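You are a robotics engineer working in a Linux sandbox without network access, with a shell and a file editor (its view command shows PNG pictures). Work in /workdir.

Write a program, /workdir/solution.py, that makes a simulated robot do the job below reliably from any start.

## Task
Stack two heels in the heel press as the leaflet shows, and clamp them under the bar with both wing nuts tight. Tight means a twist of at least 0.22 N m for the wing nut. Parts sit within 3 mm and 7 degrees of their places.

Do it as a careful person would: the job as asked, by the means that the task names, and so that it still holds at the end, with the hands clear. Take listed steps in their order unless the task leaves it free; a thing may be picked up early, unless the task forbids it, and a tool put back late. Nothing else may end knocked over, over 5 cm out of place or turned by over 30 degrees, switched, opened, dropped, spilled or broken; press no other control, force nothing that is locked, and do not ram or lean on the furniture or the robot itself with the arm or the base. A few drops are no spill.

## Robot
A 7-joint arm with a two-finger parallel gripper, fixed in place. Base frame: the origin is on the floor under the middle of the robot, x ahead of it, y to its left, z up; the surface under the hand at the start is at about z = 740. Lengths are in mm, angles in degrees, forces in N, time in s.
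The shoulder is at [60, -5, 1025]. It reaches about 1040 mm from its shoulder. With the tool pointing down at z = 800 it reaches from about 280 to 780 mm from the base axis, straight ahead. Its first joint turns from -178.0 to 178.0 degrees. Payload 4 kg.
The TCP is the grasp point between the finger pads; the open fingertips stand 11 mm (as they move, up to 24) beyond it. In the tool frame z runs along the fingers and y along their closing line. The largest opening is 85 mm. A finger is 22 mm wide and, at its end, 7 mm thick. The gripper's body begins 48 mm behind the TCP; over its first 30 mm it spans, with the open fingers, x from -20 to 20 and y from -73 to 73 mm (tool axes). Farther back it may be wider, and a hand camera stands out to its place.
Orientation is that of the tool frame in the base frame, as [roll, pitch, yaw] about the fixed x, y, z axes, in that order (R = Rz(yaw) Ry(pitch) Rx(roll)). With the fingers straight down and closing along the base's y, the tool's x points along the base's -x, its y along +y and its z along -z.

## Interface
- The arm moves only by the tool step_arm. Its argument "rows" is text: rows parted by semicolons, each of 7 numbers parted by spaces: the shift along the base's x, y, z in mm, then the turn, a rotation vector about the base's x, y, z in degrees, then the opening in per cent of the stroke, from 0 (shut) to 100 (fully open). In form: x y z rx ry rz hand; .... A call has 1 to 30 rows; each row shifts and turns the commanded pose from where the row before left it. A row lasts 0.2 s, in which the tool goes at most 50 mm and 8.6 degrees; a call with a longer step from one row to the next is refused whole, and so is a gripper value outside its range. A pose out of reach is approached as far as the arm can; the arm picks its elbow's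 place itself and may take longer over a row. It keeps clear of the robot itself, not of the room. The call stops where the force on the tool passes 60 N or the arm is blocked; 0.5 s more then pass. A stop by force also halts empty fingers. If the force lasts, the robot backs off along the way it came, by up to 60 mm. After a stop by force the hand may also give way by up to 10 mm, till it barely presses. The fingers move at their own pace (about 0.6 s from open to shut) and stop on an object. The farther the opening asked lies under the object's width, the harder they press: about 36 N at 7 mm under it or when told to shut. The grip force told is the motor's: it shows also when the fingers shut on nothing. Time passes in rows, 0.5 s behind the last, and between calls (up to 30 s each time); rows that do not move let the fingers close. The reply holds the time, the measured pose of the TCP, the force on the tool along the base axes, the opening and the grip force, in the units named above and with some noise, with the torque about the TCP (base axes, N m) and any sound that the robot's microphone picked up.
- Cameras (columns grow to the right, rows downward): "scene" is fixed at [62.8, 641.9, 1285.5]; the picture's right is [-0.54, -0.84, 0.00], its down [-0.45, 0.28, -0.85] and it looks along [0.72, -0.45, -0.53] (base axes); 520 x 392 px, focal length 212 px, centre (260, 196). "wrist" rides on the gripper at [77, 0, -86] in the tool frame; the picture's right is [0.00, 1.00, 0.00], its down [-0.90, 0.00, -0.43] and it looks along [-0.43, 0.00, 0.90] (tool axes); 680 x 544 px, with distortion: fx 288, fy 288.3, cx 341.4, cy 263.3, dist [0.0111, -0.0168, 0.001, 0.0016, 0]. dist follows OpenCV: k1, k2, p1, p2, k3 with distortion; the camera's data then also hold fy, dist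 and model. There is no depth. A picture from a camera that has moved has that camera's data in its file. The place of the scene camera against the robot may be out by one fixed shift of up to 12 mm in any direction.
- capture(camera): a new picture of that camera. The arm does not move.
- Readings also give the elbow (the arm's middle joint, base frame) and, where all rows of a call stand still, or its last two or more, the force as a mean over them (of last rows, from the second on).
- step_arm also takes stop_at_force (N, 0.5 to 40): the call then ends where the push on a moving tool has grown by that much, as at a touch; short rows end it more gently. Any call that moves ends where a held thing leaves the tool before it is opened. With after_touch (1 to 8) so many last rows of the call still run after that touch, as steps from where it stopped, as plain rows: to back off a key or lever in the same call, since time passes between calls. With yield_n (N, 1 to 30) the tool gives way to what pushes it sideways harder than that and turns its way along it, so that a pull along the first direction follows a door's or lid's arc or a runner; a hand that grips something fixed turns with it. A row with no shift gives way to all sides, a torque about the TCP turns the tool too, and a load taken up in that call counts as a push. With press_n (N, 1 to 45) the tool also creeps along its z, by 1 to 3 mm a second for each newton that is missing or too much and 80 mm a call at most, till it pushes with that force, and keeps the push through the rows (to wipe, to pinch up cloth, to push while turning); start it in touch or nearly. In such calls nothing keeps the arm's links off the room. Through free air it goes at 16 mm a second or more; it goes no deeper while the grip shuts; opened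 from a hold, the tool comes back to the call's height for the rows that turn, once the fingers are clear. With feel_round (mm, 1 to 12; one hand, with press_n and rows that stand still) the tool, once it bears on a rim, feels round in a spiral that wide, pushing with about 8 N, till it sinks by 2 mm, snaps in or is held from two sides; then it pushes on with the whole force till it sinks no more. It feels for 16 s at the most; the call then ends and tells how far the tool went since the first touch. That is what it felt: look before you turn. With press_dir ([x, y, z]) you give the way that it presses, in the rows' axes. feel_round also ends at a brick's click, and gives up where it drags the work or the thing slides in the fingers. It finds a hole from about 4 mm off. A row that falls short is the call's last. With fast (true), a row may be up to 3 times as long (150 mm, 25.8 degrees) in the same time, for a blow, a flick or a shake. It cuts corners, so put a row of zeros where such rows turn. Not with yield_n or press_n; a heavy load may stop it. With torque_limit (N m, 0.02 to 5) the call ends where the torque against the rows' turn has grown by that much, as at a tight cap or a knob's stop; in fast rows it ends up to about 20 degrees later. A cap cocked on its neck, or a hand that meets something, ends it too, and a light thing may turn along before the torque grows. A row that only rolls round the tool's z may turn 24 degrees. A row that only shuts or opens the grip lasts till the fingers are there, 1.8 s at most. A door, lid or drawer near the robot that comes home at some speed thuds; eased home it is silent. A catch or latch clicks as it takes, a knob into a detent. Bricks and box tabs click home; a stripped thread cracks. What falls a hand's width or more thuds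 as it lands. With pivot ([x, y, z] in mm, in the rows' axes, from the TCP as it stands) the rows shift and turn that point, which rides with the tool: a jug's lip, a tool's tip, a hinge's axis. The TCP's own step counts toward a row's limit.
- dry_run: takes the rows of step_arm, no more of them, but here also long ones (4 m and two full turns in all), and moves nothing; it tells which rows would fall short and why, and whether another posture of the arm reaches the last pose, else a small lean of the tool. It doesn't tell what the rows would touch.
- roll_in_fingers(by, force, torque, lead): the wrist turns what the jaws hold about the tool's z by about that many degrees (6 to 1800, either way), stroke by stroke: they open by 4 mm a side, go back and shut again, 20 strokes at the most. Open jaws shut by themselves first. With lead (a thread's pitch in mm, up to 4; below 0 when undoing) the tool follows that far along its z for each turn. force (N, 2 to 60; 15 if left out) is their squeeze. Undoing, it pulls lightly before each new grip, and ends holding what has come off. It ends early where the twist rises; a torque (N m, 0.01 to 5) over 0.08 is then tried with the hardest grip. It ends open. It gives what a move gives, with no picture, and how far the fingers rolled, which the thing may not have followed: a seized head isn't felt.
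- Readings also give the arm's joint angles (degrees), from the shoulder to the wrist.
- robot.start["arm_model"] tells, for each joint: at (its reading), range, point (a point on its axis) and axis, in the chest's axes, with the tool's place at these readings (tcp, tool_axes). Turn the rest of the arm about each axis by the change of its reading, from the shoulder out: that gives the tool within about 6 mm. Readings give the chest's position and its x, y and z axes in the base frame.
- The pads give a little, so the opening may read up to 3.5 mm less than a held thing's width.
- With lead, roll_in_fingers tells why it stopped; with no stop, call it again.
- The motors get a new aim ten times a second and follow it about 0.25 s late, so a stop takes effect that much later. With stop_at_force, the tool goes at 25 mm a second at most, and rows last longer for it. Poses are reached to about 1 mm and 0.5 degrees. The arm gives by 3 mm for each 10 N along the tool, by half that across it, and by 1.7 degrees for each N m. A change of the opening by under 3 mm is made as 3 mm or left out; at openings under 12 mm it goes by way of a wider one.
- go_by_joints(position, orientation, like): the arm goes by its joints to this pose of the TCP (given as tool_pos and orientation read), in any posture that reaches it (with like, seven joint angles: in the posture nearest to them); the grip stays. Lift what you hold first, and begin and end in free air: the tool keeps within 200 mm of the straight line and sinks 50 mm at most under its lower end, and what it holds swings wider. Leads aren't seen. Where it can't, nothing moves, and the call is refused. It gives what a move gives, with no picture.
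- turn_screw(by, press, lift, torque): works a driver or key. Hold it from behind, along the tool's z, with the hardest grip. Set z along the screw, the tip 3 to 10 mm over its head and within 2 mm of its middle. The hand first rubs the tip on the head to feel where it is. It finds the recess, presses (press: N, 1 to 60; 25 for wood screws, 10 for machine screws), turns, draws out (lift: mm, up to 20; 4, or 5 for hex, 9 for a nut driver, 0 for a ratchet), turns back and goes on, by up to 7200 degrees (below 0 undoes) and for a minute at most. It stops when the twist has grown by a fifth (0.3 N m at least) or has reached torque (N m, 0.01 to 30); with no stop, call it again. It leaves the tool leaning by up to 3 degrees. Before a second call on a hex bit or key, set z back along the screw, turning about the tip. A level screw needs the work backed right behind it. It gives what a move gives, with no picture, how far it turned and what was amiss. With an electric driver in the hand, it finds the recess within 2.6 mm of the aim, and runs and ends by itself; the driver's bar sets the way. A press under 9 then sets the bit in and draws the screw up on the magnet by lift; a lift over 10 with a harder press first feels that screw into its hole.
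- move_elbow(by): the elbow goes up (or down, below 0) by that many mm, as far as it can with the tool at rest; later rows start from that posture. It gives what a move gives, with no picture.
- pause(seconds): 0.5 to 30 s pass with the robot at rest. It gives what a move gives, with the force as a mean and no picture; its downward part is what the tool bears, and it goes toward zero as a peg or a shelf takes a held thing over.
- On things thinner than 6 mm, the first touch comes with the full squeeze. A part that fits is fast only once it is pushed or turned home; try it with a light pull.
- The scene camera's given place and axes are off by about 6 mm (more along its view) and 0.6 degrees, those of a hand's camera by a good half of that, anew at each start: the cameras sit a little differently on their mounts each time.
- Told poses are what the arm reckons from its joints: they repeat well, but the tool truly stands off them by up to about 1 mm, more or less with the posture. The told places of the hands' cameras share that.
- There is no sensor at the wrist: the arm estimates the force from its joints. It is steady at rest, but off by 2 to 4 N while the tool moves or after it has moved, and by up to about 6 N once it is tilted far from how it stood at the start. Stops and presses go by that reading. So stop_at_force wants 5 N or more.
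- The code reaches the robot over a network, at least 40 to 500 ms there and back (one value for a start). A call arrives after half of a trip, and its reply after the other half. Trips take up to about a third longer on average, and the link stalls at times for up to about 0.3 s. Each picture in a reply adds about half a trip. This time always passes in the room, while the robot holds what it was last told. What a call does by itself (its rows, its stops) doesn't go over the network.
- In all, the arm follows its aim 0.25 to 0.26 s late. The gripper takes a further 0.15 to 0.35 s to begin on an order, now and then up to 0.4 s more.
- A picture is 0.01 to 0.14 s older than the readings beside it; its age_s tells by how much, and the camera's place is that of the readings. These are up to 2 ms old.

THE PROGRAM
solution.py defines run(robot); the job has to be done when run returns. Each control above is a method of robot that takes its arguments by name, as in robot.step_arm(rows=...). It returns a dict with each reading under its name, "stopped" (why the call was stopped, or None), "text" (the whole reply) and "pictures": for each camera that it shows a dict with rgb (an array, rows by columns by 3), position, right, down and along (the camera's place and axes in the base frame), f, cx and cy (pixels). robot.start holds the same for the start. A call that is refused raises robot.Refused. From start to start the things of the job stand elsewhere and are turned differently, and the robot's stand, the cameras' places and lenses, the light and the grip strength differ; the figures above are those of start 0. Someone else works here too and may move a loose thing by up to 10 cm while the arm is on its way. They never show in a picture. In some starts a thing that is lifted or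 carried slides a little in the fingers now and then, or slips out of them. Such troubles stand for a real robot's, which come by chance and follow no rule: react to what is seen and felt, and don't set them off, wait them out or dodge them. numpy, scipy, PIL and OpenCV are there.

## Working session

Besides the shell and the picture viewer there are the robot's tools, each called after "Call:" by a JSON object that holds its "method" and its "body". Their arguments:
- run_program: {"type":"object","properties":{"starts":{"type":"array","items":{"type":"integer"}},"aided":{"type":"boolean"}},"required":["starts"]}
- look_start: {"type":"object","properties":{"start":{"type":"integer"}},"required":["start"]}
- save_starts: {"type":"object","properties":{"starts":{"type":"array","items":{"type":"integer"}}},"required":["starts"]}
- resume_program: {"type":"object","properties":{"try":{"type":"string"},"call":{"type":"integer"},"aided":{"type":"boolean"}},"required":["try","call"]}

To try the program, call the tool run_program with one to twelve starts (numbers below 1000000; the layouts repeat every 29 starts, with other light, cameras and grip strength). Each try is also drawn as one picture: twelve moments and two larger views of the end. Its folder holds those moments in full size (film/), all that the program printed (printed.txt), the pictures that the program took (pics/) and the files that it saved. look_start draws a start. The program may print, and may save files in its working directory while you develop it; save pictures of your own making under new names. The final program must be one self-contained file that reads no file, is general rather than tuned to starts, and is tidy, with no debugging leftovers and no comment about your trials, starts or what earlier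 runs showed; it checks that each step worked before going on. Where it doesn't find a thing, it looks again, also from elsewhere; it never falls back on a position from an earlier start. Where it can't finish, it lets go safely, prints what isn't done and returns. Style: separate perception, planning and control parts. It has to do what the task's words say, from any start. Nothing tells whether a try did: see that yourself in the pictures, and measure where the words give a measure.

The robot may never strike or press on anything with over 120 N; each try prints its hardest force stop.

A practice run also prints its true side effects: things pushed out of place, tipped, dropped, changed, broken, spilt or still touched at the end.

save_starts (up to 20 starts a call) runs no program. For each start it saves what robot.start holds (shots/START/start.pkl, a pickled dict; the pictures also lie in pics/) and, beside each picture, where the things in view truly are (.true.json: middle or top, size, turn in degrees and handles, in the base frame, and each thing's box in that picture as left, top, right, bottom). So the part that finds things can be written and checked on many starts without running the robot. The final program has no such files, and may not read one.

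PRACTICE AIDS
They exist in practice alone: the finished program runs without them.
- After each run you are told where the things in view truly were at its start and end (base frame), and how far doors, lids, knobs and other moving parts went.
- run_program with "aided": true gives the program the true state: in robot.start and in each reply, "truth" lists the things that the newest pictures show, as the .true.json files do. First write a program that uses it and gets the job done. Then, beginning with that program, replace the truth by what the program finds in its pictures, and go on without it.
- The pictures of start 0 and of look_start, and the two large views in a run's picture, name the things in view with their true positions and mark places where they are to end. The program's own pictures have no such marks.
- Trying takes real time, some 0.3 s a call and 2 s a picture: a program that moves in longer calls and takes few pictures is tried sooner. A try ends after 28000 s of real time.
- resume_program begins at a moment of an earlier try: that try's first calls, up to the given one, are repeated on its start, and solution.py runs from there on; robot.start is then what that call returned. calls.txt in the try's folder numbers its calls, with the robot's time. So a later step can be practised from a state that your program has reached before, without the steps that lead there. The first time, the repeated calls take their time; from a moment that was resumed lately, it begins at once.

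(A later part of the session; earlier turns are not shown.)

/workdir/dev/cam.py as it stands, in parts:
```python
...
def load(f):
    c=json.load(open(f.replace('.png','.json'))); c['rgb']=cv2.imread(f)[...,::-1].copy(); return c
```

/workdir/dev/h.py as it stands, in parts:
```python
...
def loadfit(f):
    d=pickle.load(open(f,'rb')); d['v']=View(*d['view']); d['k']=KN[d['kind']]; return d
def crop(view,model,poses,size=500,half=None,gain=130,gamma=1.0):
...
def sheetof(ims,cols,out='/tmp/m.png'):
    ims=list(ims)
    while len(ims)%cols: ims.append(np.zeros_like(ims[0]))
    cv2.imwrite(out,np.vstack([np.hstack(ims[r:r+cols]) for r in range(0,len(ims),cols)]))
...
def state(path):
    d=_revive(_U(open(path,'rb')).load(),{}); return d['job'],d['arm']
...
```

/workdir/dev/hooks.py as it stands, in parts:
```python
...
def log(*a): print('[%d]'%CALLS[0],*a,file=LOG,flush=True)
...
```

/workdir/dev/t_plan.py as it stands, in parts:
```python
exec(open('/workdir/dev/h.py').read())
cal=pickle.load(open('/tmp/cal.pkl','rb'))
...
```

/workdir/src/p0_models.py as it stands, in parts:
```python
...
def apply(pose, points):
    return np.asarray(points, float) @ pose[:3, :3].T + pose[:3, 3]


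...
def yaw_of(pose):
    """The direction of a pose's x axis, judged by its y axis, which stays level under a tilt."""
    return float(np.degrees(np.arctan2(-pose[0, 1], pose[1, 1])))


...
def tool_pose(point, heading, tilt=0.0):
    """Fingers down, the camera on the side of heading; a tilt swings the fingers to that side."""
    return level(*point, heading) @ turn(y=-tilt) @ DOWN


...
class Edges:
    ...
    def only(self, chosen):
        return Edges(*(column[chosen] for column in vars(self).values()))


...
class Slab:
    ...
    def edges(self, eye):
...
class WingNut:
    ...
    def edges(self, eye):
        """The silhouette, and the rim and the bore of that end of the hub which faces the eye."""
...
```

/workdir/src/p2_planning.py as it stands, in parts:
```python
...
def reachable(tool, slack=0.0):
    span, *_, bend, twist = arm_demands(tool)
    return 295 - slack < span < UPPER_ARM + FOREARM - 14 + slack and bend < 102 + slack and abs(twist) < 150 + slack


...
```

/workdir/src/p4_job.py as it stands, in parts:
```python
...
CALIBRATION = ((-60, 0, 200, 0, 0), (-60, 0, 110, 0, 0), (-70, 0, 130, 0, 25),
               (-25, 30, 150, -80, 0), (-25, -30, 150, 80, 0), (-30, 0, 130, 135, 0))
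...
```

Call:
{"method": "run_program", "body": {"starts": [15,16,17,18,19,2]}}

```text
start 15: the program ran to its end; ended at 1585 s after 606 calls; force stops 0; side effects: none; picture: runs/029_start15/film.png
truly, at the start (base frame, mm): largest heel lift middle [495.0, 321.0, 744.0], turned 166.0 degrees; large heel lift middle [512.0, -324.0, 744.0], turned 101.0 degrees; medium heel lift middle [780.0, 282.0, 744.0], turned 136.0 degrees; small heel lift middle [677.0, -318.0, 744.0], turned -6.0 degrees; rubber heel tip middle [540.0, 158.0, 744.0], turned -140.0 degrees; largest heel lift middle [680.0, -237.0, 744.0], turned -70.0 degrees; large heel lift middle [687.0, 136.0, 744.0], turned 166.0 degrees; medium heel lift middle [501.0, -208.0, 744.0], turned -145.0 degrees; small heel lift middle [679.0, 266.0, 744.0], turned -134.0 degrees; rubber heel tip middle [436.0, -107.0, 744.0], turned -90.0 degrees; press bar middle [493.0, -23.0, 746.0], turned -92.0 degrees; wing nut middle [726.0, 16.0, 748.0], turned -137.0 degrees; wing nut middle [740.0, -116.0, 748.0], turned 30.0 degrees
truly, at the end (base frame, mm): largest heel lift middle [636.0, -96.0, 760.0], turned -90.0 degrees; large heel lift middle [635.0, -96.0, 769.0], turned -90.0 degrees; medium heel lift middle [633.0, -96.0, 778.0], turned -91.0 degrees; small heel lift middle [630.0, -96.0, 787.0], turned -93.0 degrees; rubber heel tip middle [629.0, -97.0, 795.0], turned -90.0 degrees; largest heel lift middle [636.0, -5.0, 760.0], turned -90.0 degrees; large heel lift middle [634.0, -4.0, 769.0], turned -90.0 degrees; medium heel lift middle [633.0, -4.0, 778.0], turned -90.0 degrees; small heel lift middle [630.0, -4.0, 787.0], turned -90.0 degrees; rubber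 heel tip middle [629.0, -4.0, 795.0], turned -90.0 degrees; press bar middle [629.0, -50.0, 805.0], turned -90.0 degrees; wing nut middle [630.0, 58.0, 822.0], turned 90.0 degrees; wing nut middle [630.0, -158.0, 822.0], turned 170.0 degrees; heel leaflet middle [904.0, -105.0, 873.0], turned -82.0 degrees
Trouble: the large heel lift has slid in the fingers.
Trouble: the arm did not get through (stopped in row 21: the held thing left the tool; the commanded pose is now the measured one).
Trouble: the fingers did not shut on the medium heel lift as they should.
Trouble: the arm did not get through (stopped in row 6: the held thing left the tool; the commanded pose is now the measured one).
Trouble: dev drop.
Trouble: dev drop.
Both heels are stacked and clamped, and both wing nuts are tight.

start 16: the program ran to its end; ended at 1524 s after 599 calls; force stops 0; side effects: none; picture: runs/029_start16/film.png
truly, at the start (base frame, mm): largest heel lift middle [578.0, 223.0, 744.0], turned -143.0 degrees; large heel lift middle [397.0, -222.0, 744.0], turned -141.0 degrees; medium heel lift middle [673.0, 224.0, 744.0], turned 103.0 degrees; small heel lift middle [762.0, -355.0, 744.0], turned 125.0 degrees; rubber heel tip middle [547.0, 305.0, 744.0], turned 95.0 degrees; largest heel lift middle [634.0, -276.0, 744.0], turned -58.0 degrees; large heel lift middle [434.0, 189.0, 744.0], turned -1.0 degrees; medium heel lift middle [420.0, -343.0, 744.0], turned -167.0 degrees; small heel lift middle [755.0, 317.0, 744.0], turned -118.0 degrees; rubber heel tip middle [556.0, -395.0, 744.0], turned 41.0 degrees; press bar middle [415.0, -30.0, 746.0], turned -89.0 degrees; wing nut middle [688.0, 71.0, 748.0], turned -65.0 degrees; wing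 nut middle [499.0, 107.0, 748.0], turned 36.0 degrees; heel leaflet middle [840.0, -16.0, 873.0], turned -87.0 degrees
truly, at the end (base frame, mm): largest heel lift middle [587.0, 46.0, 760.0], turned -90.0 degrees; large heel lift middle [585.0, 46.0, 769.0], turned -90.0 degrees; medium heel lift middle [582.0, -46.0, 778.0], turned -90.0 degrees; small heel lift middle [581.0, -46.0, 787.0], turned -90.0 degrees; rubber heel tip middle [580.0, 46.0, 795.0], turned -90.0 degrees; largest heel lift middle [587.0, -47.0, 760.0], turned -90.0 degrees; large heel lift middle [585.0, -46.0, 769.0], turned -90.0 degrees; medium heel lift middle [583.0, 46.0, 778.0], turned -90.0 degrees; small heel lift middle [581.0, 46.0, 787.0], turned -90.0 degrees; rubber heel tip middle [580.0, -46.0, 795.0], turned -90.0 degrees; press bar middle [580.0, -1.0, 805.0], turned -90.0 degrees; wing nut middle [580.0, 108.0, 822.0], turned 16.0 degrees; wing nut middle [580.0, -108.0, 822.0], turned 141.0 degrees; heel leaflet middle [840.0, -16.0, 873.0], turned -87.0 degrees
Trouble: dev drop.
Trouble: dev drop.
Trouble: dev drop.
Trouble: dev drop.
Both heels are stacked and clamped, and both wing nuts are tight.

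start 17: the program ran to its end; ended at 1521 s after 640 calls; force stops 0; side effects: none; picture: runs/029_start17/film.png
truly, at the start (base frame, mm): largest heel lift middle [539.0, 264.0, 744.0], turned 106.0 degrees; large heel lift middle [667.0, -343.0, 744.0], turned -176.0 degrees; medium heel lift middle [887.0, 222.0, 744.0], turned 31.0 degrees; small heel lift middle [481.0, -90.0, 744.0], turned 147.0 degrees; rubber heel tip middle [659.0, 284.0, 744.0], turned 121.0 degrees; largest heel lift middle [694.0, -213.0, 744.0], turned -72.0 degrees; large heel lift middle [773.0, 228.0, 744.0], turned 8.0 degrees; medium heel lift middle [526.0, -216.0, 744.0], turned 154.0 degrees; small heel lift middle [608.0, 395.0, 744.0], turned 44.0 degrees; rubber heel tip middle [648.0, -135.0, 744.0], turned 96.0 degrees; press bar middle [547.0, 50.0, 746.0], turned -90.0 degrees; wing nut middle [606.0, 40.0, 748.0], turned -45.0 degrees; wing nut middle [761.0, 146.0, 748.0], turned -81.0 degrees
truly, at the end (base frame, mm): largest heel lift middle [687.0, 4.0, 760.0], turned -88.0 degrees; large heel lift middle [685.0, 4.0, 769.0], turned -88.0 degrees; medium heel lift middle [683.0, 4.0, 778.0], turned 91.0 degrees; small heel lift middle [680.0, 4.0, 787.0], turned -90.0 degrees; rubber heel tip middle [679.0, 4.0, 795.0], turned -90.0 degrees; largest heel lift middle [687.0, 95.0, 760.0], turned -90.0 degrees; large heel lift middle [685.0, 96.0, 769.0], turned -90.0 degrees; medium heel lift middle [683.0, 96.0, 778.0], turned 90.0 degrees; small heel lift middle [680.0, 96.0, 787.0], turned -90.0 degrees; rubber heel tip middle [679.0, 96.0, 795.0], turned -90.0 degrees; press bar middle [679.0, 51.0, 805.0], turned -90.0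 degrees; wing nut middle [680.0, -58.0, 822.0], turned 161.0 degrees; wing nut middle [680.0, 158.0, 822.0], turned 124.0 degrees; heel leaflet middle [936.0, -66.0, 873.0], turned -76.0 degrees
Trouble: the fingers did not shut on the large heel lift as they should.
Trouble: dev drop.
Trouble: dev drop.
Trouble: dev drop.
Trouble: dev drop.
Both heels are stacked and clamped, and both wing nuts are tight.

start 18: the program ran to its end; ended at 1306 s after 592 calls; force stops 0; side effects: none; picture: runs/029_start18/film.png
truly, at the start (base frame, mm): largest heel lift middle [360.0, 418.0, 744.0], turned -78.0 degrees; large heel lift middle [597.0, 52.0, 744.0], turned 33.0 degrees; medium heel lift middle [122.0, 360.0, 744.0], turned -138.0 degrees; small heel lift middle [475.0, 102.0, 744.0], turned -120.0 degrees; rubber heel tip middle [199.0, 287.0, 744.0], turned -38.0 degrees; largest heel lift middle [738.0, 87.0, 744.0], turned -45.0 degrees; large heel lift middle [315.0, 594.0, 744.0], turned -105.0 degrees; medium heel lift middle [701.0, -18.0, 744.0], turned 141.0 degrees; small heel lift middle [234.0, 432.0, 744.0], turned -150.0 degrees; rubber heel tip middle [817.0, 22.0, 744.0], turned -38.0 degrees; press bar middle [343.0, 265.0, 746.0], turned -56.0 degrees; wing nut middle [502.0, 361.0, 748.0], turned 9.0 degrees; wing nut middle [509.0, 20.0, 748.0], turned -102.0 degrees; marking pen middle [-33.0, 547.0, 821.0], turned 135.0 degrees; right jig template middle [89.0, 677.0, 769.0], turned 45.0 degrees
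truly, at the end (base frame, mm): largest heel lift middle [489.0, 271.0, 760.0], turned -45.0 degrees; large heel lift middle [552.0, 204.0, 769.0], turned -45.0 degrees; medium heel lift middle [551.0, 203.0, 778.0], turned -45.0 degrees; small heel lift middle [484.0, 266.0, 787.0], turned -44.0 degrees; rubber heel tip middle [483.0, 265.0, 795.0], turned -44.0 degrees; largest heel lift middle [554.0, 205.0, 760.0], turned -45.0 degrees; large heel lift middle [487.0, 270.0, 769.0], turned -45.0 degrees; medium heel lift middle [486.0, 268.0, 778.0], turned -45.0 degrees; small heel lift middle [549.0, 201.0, 787.0], turned -45.0 degrees; rubber heel tip middle [548.0, 200.0, 795.0], turned -45.0 degrees; press bar middle [516.0, 233.0, 805.0], turned -45.0 degrees; wing nut middle [593.0, 157.0, 822.0], turned -162.0 degrees; wing nut middle [440.0, 310.0, 822.0], turned -135.0 degrees; heel leaflet middle [748.0, 367.0, 873.0], turned -41.0 degrees
Trouble: dev drop.
Trouble: the fingers did not shut on the rubber heel tip as they should.
Trouble: dev drop.
Trouble: dev drop.
Both heels are stacked and clamped, and both wing nuts are tight.

start 19: the program ran to its end; ended at 1127 s after 500 calls; force stops 0; side effects: none; picture: runs/029_start19/film.png
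truly, at the start (base frame, mm): largest heel lift middle [556.0, 500.0, 744.0], turned -13.0 degrees; large heel lift middle [469.0, -151.0, 744.0], turned -61.0 degrees; medium heel lift middle [657.0, 215.0, 744.0], turned -177.0 degrees; small heel lift middle [378.0, -198.0, 744.0], turned 17.0 degrees; rubber heel tip middle [416.0, 216.0, 744.0], turned -117.0 degrees; largest heel lift middle [642.0, -210.0, 744.0], turned -104.0 degrees; large heel lift middle [385.0, 304.0, 744.0], turned -167.0 degrees; medium heel lift middle [612.0, -112.0, 744.0], turned -80.0 degrees; small heel lift middle [503.0, 307.0, 744.0], turned 111.0 degrees; rubber heel tip middle [795.0, -167.0, 744.0], turned 96.0 degrees; press bar middle [459.0, 38.0, 746.0], turned -77.0 degrees; wing nut middle [489.0, 392.0, 748.0], turned 78.0 degrees; wing nut middle [582.0, -304.0, 748.0], turned -94.0 degrees; heel leaflet middle [805.0, 108.0, 873.0], turned -88.0 degrees
truly, at the end (base frame, mm): largest heel lift middle [587.0, 54.0, 760.0], turned -90.0 degrees; large heel lift middle [585.0, 54.0, 769.0], turned -90.0 degrees; medium heel lift middle [583.0, 54.0, 778.0], turned -90.0 degrees; small heel lift middle [581.0, 54.0, 787.0], turned -90.0 degrees; rubber heel tip middle [580.0, 146.0, 795.0], turned -90.0 degrees; largest heel lift middle [587.0, 146.0, 760.0], turned -90.0 degrees; large heel lift middle [585.0, 146.0, 769.0], turned -90.0 degrees; medium heel lift middle [583.0, 145.0, 778.0], turned -90.0 degrees; small heel lift middle [581.0, 146.0, 787.0], turned -90.0 degrees; rubber heel tip middle [580.0, 54.0, 795.0], turned -90.0 degrees; press bar middle [581.0, 100.0, 805.0], turned 90.0 degrees; wing nut middle [580.0, 208.0, 822.0], turned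 -135.0 degrees; wing nut middle [580.0, -8.0, 822.0], turned 140.0 degrees; heel leaflet middle [805.0, 108.0, 873.0], turned -88.0 degrees
Trouble: the fingers did not shut on the rubber heel tip as they should.
Trouble: dev drop.
Both heels are stacked and clamped, and both wing nuts are tight.

start 2: the program ran to its end; ended at 1427 s after 644 calls; force stops 0; side effects: none; picture: runs/029_start2/film.png
truly, at the start (base frame, mm): largest heel lift middle [316.0, 514.0, 744.0], turned -70.0 degrees; large heel lift middle [547.0, 168.0, 744.0], turned 21.0 degrees; medium heel lift middle [283.0, 621.0, 744.0], turned 11.0 degrees; small heel lift middle [480.0, 96.0, 744.0], turned -176.0 degrees; rubber heel tip middle [194.0, 486.0, 744.0], turned -90.0 degrees; largest heel lift middle [725.0, 166.0, 744.0], turned -22.0 degrees; large heel lift middle [211.0, 718.0, 744.0], turned 162.0 degrees; medium heel lift middle [334.0, 262.0, 744.0], turned 169.0 degrees; small heel lift middle [67.0, 545.0, 744.0], turned 10.0 degrees; rubber heel tip middle [686.0, 53.0, 744.0], turned 142.0 degrees; press bar middle [355.0, 337.0, 746.0], turned -45.0 degrees; wing nut middle [567.0, 347.0, 748.0], turned 143.0 degrees; wing nut middle [501.0, 464.0, 748.0], turned -150.0 degrees; marking pen middle [-104.0, 688.0, 821.0], turned 135.0 degrees
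truly, at the end (base frame, mm): largest heel lift middle [417.0, 412.0, 760.0], turned -45.0 degrees; large heel lift middle [416.0, 410.0, 769.0], turned -45.0 degrees; medium heel lift middle [415.0, 409.0, 778.0], turned -45.0 degrees; small heel lift middle [479.0, 342.0, 787.0], turned 135.0 degrees; rubber heel tip middle [413.0, 407.0, 795.0], turned -45.0 degrees; largest heel lift middle [483.0, 347.0, 760.0], turned -45.0 degrees; large heel lift middle [482.0, 346.0, 769.0], turned -45.0 degrees; medium heel lift middle [480.0, 344.0, 778.0], turned -45.0 degrees; small heel lift middle [414.0, 407.0, 787.0], turned -45.0 degrees; rubber heel tip middle [478.0, 341.0, 795.0], turned -45.0 degrees; press bar middle [445.0, 374.0, 805.0], turned 135.0 degrees; wing nut middle [522.0, 298.0, 822.0], turned -165.0 degrees; wing nut middle [369.0, 451.0, 822.0], turned 3.0 degrees; heel leaflet middle [665.0, 494.0, 873.0], turned -44.0 degrees
Trouble: the arm did not get through (stopped in row 8: the held thing left the tool; the commanded pose is now the measured one).
Trouble: the arm did not get through (stopped in row 6: the held thing left the tool; the commanded pose is now the measured one).
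Trouble: dev drop.
Trouble: dev drop.
Trouble: dev drop.
Trouble: dev drop.
Trouble: the rubber heel tip has slid in the fingers.
Trouble: the arm did not get through (stopped in row 11: the held thing left the tool; the commanded pose is now the measured one).
Trouble: the arm did not get through (stopped in row 25: the held thing left the tool; the commanded pose is now the measured one).
Both heels are stacked and clamped, and both wing nuts are tight.
```

```bash
cd /workdir; grep -n "DEV\|medium" runs/029_start17/log.txt | grep "DEV\|rest aim" | cut -c1-90; cat > /tmp/a.py <<'E'
exec(open('/workdir/dev/h.py').read())
ims=[]
for f in sorted(glob.glob('runs/029_start17/fits/*.pkl')):
    d=pickle.load(open(f,'rb'))
    if d['kind']=='medium heel lift' and d['pose'] is not None and 'stack' not in f:
        d=loadfit(f); im=crop(d['v'],lambda e:d['k'].edges(e).only(slice(0,None,12)),[d['pose']],330,gain=260); cv2.putText(im,f[-12:-4],(5,20),0,.7,(0,255,255),2); ims.append(im)
sheetof(ims[:15],5)
E
python3 /tmp/a.py
```

```text
54:[118] rest aim medium heel lift moved [ 0.67  0.79 -0.57 -0.03 -0.05  0.33]
58:[125] DEV DROP medium heel lift [ -5.  26. 108.]
74:[155] rest aim medium heel lift moved [-0.71  0.15 -0.78 -0.07 -0.01  0.2 ]
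82:[171] rest aim medium heel lift moved [ 0.62 -0.81 -0.12  0.    0.01  0.09]
86:[177] DEV DROP medium heel lift [ -76. -111.  108.]
95:[195] rest aim medium heel lift moved [-1.49 -0.5  -0.61 -0.02 -0.05  0.23]
99:[203] DEV DROP medium heel lift [-66. -79. 108.]
108:[221] rest aim medium heel lift moved [-1.   -0.21 -0.43  0.   -0.04 -0.11]
110:[224] rest aim medium heel lift moved [ 0.26  0.06 -0.11 -0.   -0.    0.21]
118:[239] rest aim medium heel lift moved [-0.33 -0.23 -0.72 -0.01 -0.07  0.1 ]
180:[363] DEV DROP wing nut [-105. -148.  108.]
```

View /tmp/m.png

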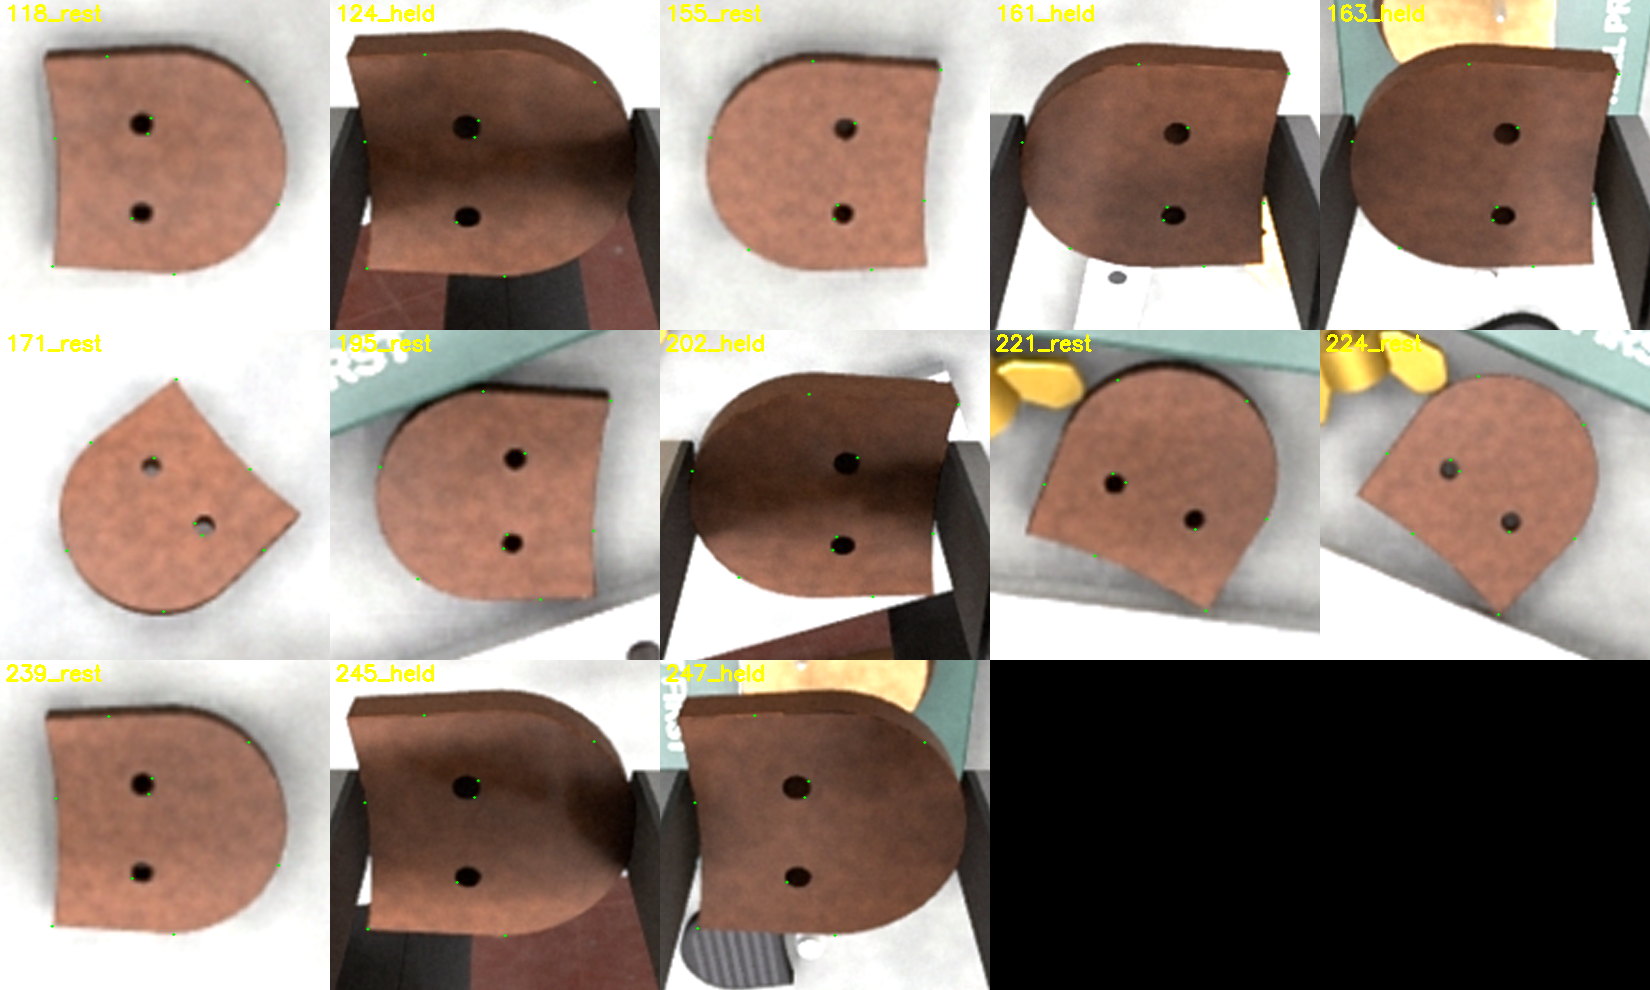

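```bash
cd /workdir; cp -r src /tmp/src_029
cat > dev/sum.sh <<'E'
#!/bin/bash
# sum.sh RUNPREFIX : one line per recovery
for r in /workdir/runs/$1_*; do echo "== ${r##*/}"; grep -h "BUG\|TROUBLE in \(advance\|recover\|tighten\|get_b\)\|inspect\|askew.*pinch\|flipped.*pinch\|UNFLIP\|DEV" $r/log.txt | grep -v "dev drop" | sed 's/TROUBLE in advance/T/; s/ heel lift//; s/the arm did not get through (stopped in//; s/: the held thing left.*/ SLIP/; s/(array(\[[^]]*\]),//; s/\[ *[-0-9.]* \+[-0-9.]* \+[-0-9.]* *\]//; s/  */ /g; s/rubber heel //; s/the fingers did not shut on the/NOSHUT/; s/ as they should//; s/ pinch.*//' | tr -d "'" | tr '\n' ';' | cut -c1-${2:-900}; echo; done
E
chmod +x dev/sum.sh; dev/sum.sh 029 1200
```

```text
== 029_start15
[80] T the large has slid in the fingers;[97] T row 21 SLIP;[109] inspect large 4 slant 45, askew, );[109] take large slant 45 tilt -15 roll 1 askew;[144] T NOSHUT medium;[188] T row 6 SLIP;[202] DEV DROP medium ;[217] inspect medium 4 slant 1, askew, );[217] take medium slant 1 tilt 15 roll -0 askew;[303] DEV DROP tip ;[318] inspect tip 4 slant 4, askew, );[318] take tip slant 4 tilt 0 roll 4 askew;

== 029_start16
[62] DEV DROP large ;[77] inspect large 4 slant 25, askew, );[77] take large slant 25 tilt 0 roll 25 askew;[234] DEV DROP tip ;[249] inspect tip 4 slant 44, askew, );[249] take tip slant 44 tilt 15 roll -1 askew;[316] DEV DROP wing nut ;[339] DEV DROP wing nut ;

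== 029_start17
[67] T NOSHUT large;[125] DEV DROP medium ;[140] inspect medium 4 slant 25, askew, );[140] take medium slant 25 tilt 0 roll -18 askew;[177] DEV DROP medium ;[192] inspect medium 4 slant 0, , );[203] DEV DROP medium ;[218] inspect medium 4 slant 0, , );[363] DEV DROP wing nut ;[382] inspect wing nut 4 None;[392] inspect wing nut 4 None;

== 029_start18
[156] DEV DROP tip ;[171] inspect tip 4 slant 26, askew, );[171] take tip slant 26 tilt 0 roll -0 askew;[176] T NOSHUT tip;[189] inspect tip 4 slant 90, askew, );[189] take tip slant 90 tilt -15 roll -17 askew;[256] DEV DROP press bar ;[271] inspect press bar 4 slant 20, askew, );[271] take press bar slant 20 tilt 0 roll -8 askew;[293] DEV DROP press bar ;[308] inspect press bar 4 slant 84, askew, );[308] take press bar slant 84 tilt 0 roll -6 askew;

== 029_start19
[31] inspect medium 4 slant 0, , );[176] T NOSHUT tip;[252] DEV DROP wing nut ;

== 029_start2
[120] T row 8 SLIP;[163] T row 6 SLIP;[178] DEV DROP small ;[193] inspect small 4 slant 0, , );[236] DEV DROP tip ;[248] take tip slant 0 tilt 58 roll 0 flipped;[254] DEV DROP tip ;[271] DEV DROP tip ;[286] inspect tip 4 slant 3, askew, );[286] take tip slant 3 tilt 0 roll -2 askew;[310] T the tip has slid in the fingers;[312] TROUBLE in recover row 11 SLIP;[322] take tip slant 0 tilt 58 roll 0 flipped;[389] T row 25 SLIP;
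```

```bash
cd /workdir; for r in runs/029_* runs/026_*; do grep -h "turn " $r/log.txt | tail -2 | awk '{printf "%s ",$(NF-1)}'; python3 - $r <<'E'
import sys,glob
exec(open('/workdir/dev/h.py').read())
fs=sorted(glob.glob(sys.argv[1]+'/state/*.pkl'),key=lambda f:int(f.split('/')[-1][:-4])); job,arm=state(fs[-1]); sc=job['scene']; P=sc.press
print('bar top %.1f'%(P[2,3]+56),'n',sum(reachable(tool_pose(apply(P,(x,y,z)),yaw_of(P)+h,t),14) for x,y,z,h,t in CALIBRATION),sc.leaflet is not None)
E
done; awk 'length>120 {print FILENAME": "FNR": "length}' src/*.py
```

```text
810.07 810.41 bar top 811.6 n 6 True
811.02 810.90 bar top 812.3 n 6 True
811.35 811.20 bar top 812.8 n 6 True
810.41 810.40 bar top 811.6 n 6 True
811.26 811.03 bar top 812.4 n 6 True
810.29 810.41 bar top 811.7 n 6 True
810.31 810.52 bar top 811.8 n 6 True
810.97 810.82 bar top 812.2 n 6 True
811.65 811.64 bar top 812.9 n 6 True
bar top 811.9 n 6 True
811.17 811.52 bar top 812.6 n 6 True
811.46 811.25 bar top 812.6 n 6 True
811.02 810.98 bar top 812.4 n 6 True
811.12 810.95 bar top 812.4 n 6 True
src/p0_models.py: 264: 132
src/p0_models.py: 267: 132
src/p0_models.py: 291: 124
src/p0_models.py: 322: 130
src/p0_models.py: 342: 121
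src/p1_perception.py: 184: 126
src/p1_perception.py: 314: 122
src/p1_perception.py: 362: 123
src/p1_perception.py: 397: 122
src/p1_perception.py: 421: 135
src/p1_perception.py: 423: 121
src/p1_perception.py: 427: 124
src/p1_perception.py: 431: 130
src/p1_perception.py: 449: 131
src/p1_perception.py: 460: 121
src/p1_perception.py: 463: 128
src/p1_perception.py: 480: 127
src/p1_perception.py: 491: 126
src/p1_perception.py: 496: 132
src/p1_perception.py: 498: 127
src/p1_perception.py: 518: 123
src/p2_planning.py: 13: 121
src/p2_planning.py: 77: 126
src/p2_planning.py: 151: 122
src/p2_planning.py: 230: 123
src/p2_planning.py: 234: 121
src/p2_planning.py: 245: 128
src/p2_planning.py: 277: 122
src/p2_planning.py: 350: 124
src/p4_job.py: 15: 122
src/p4_job.py: 149: 128
src/p4_job.py: 425: 123
src/p4_job.py: 468: 123
```

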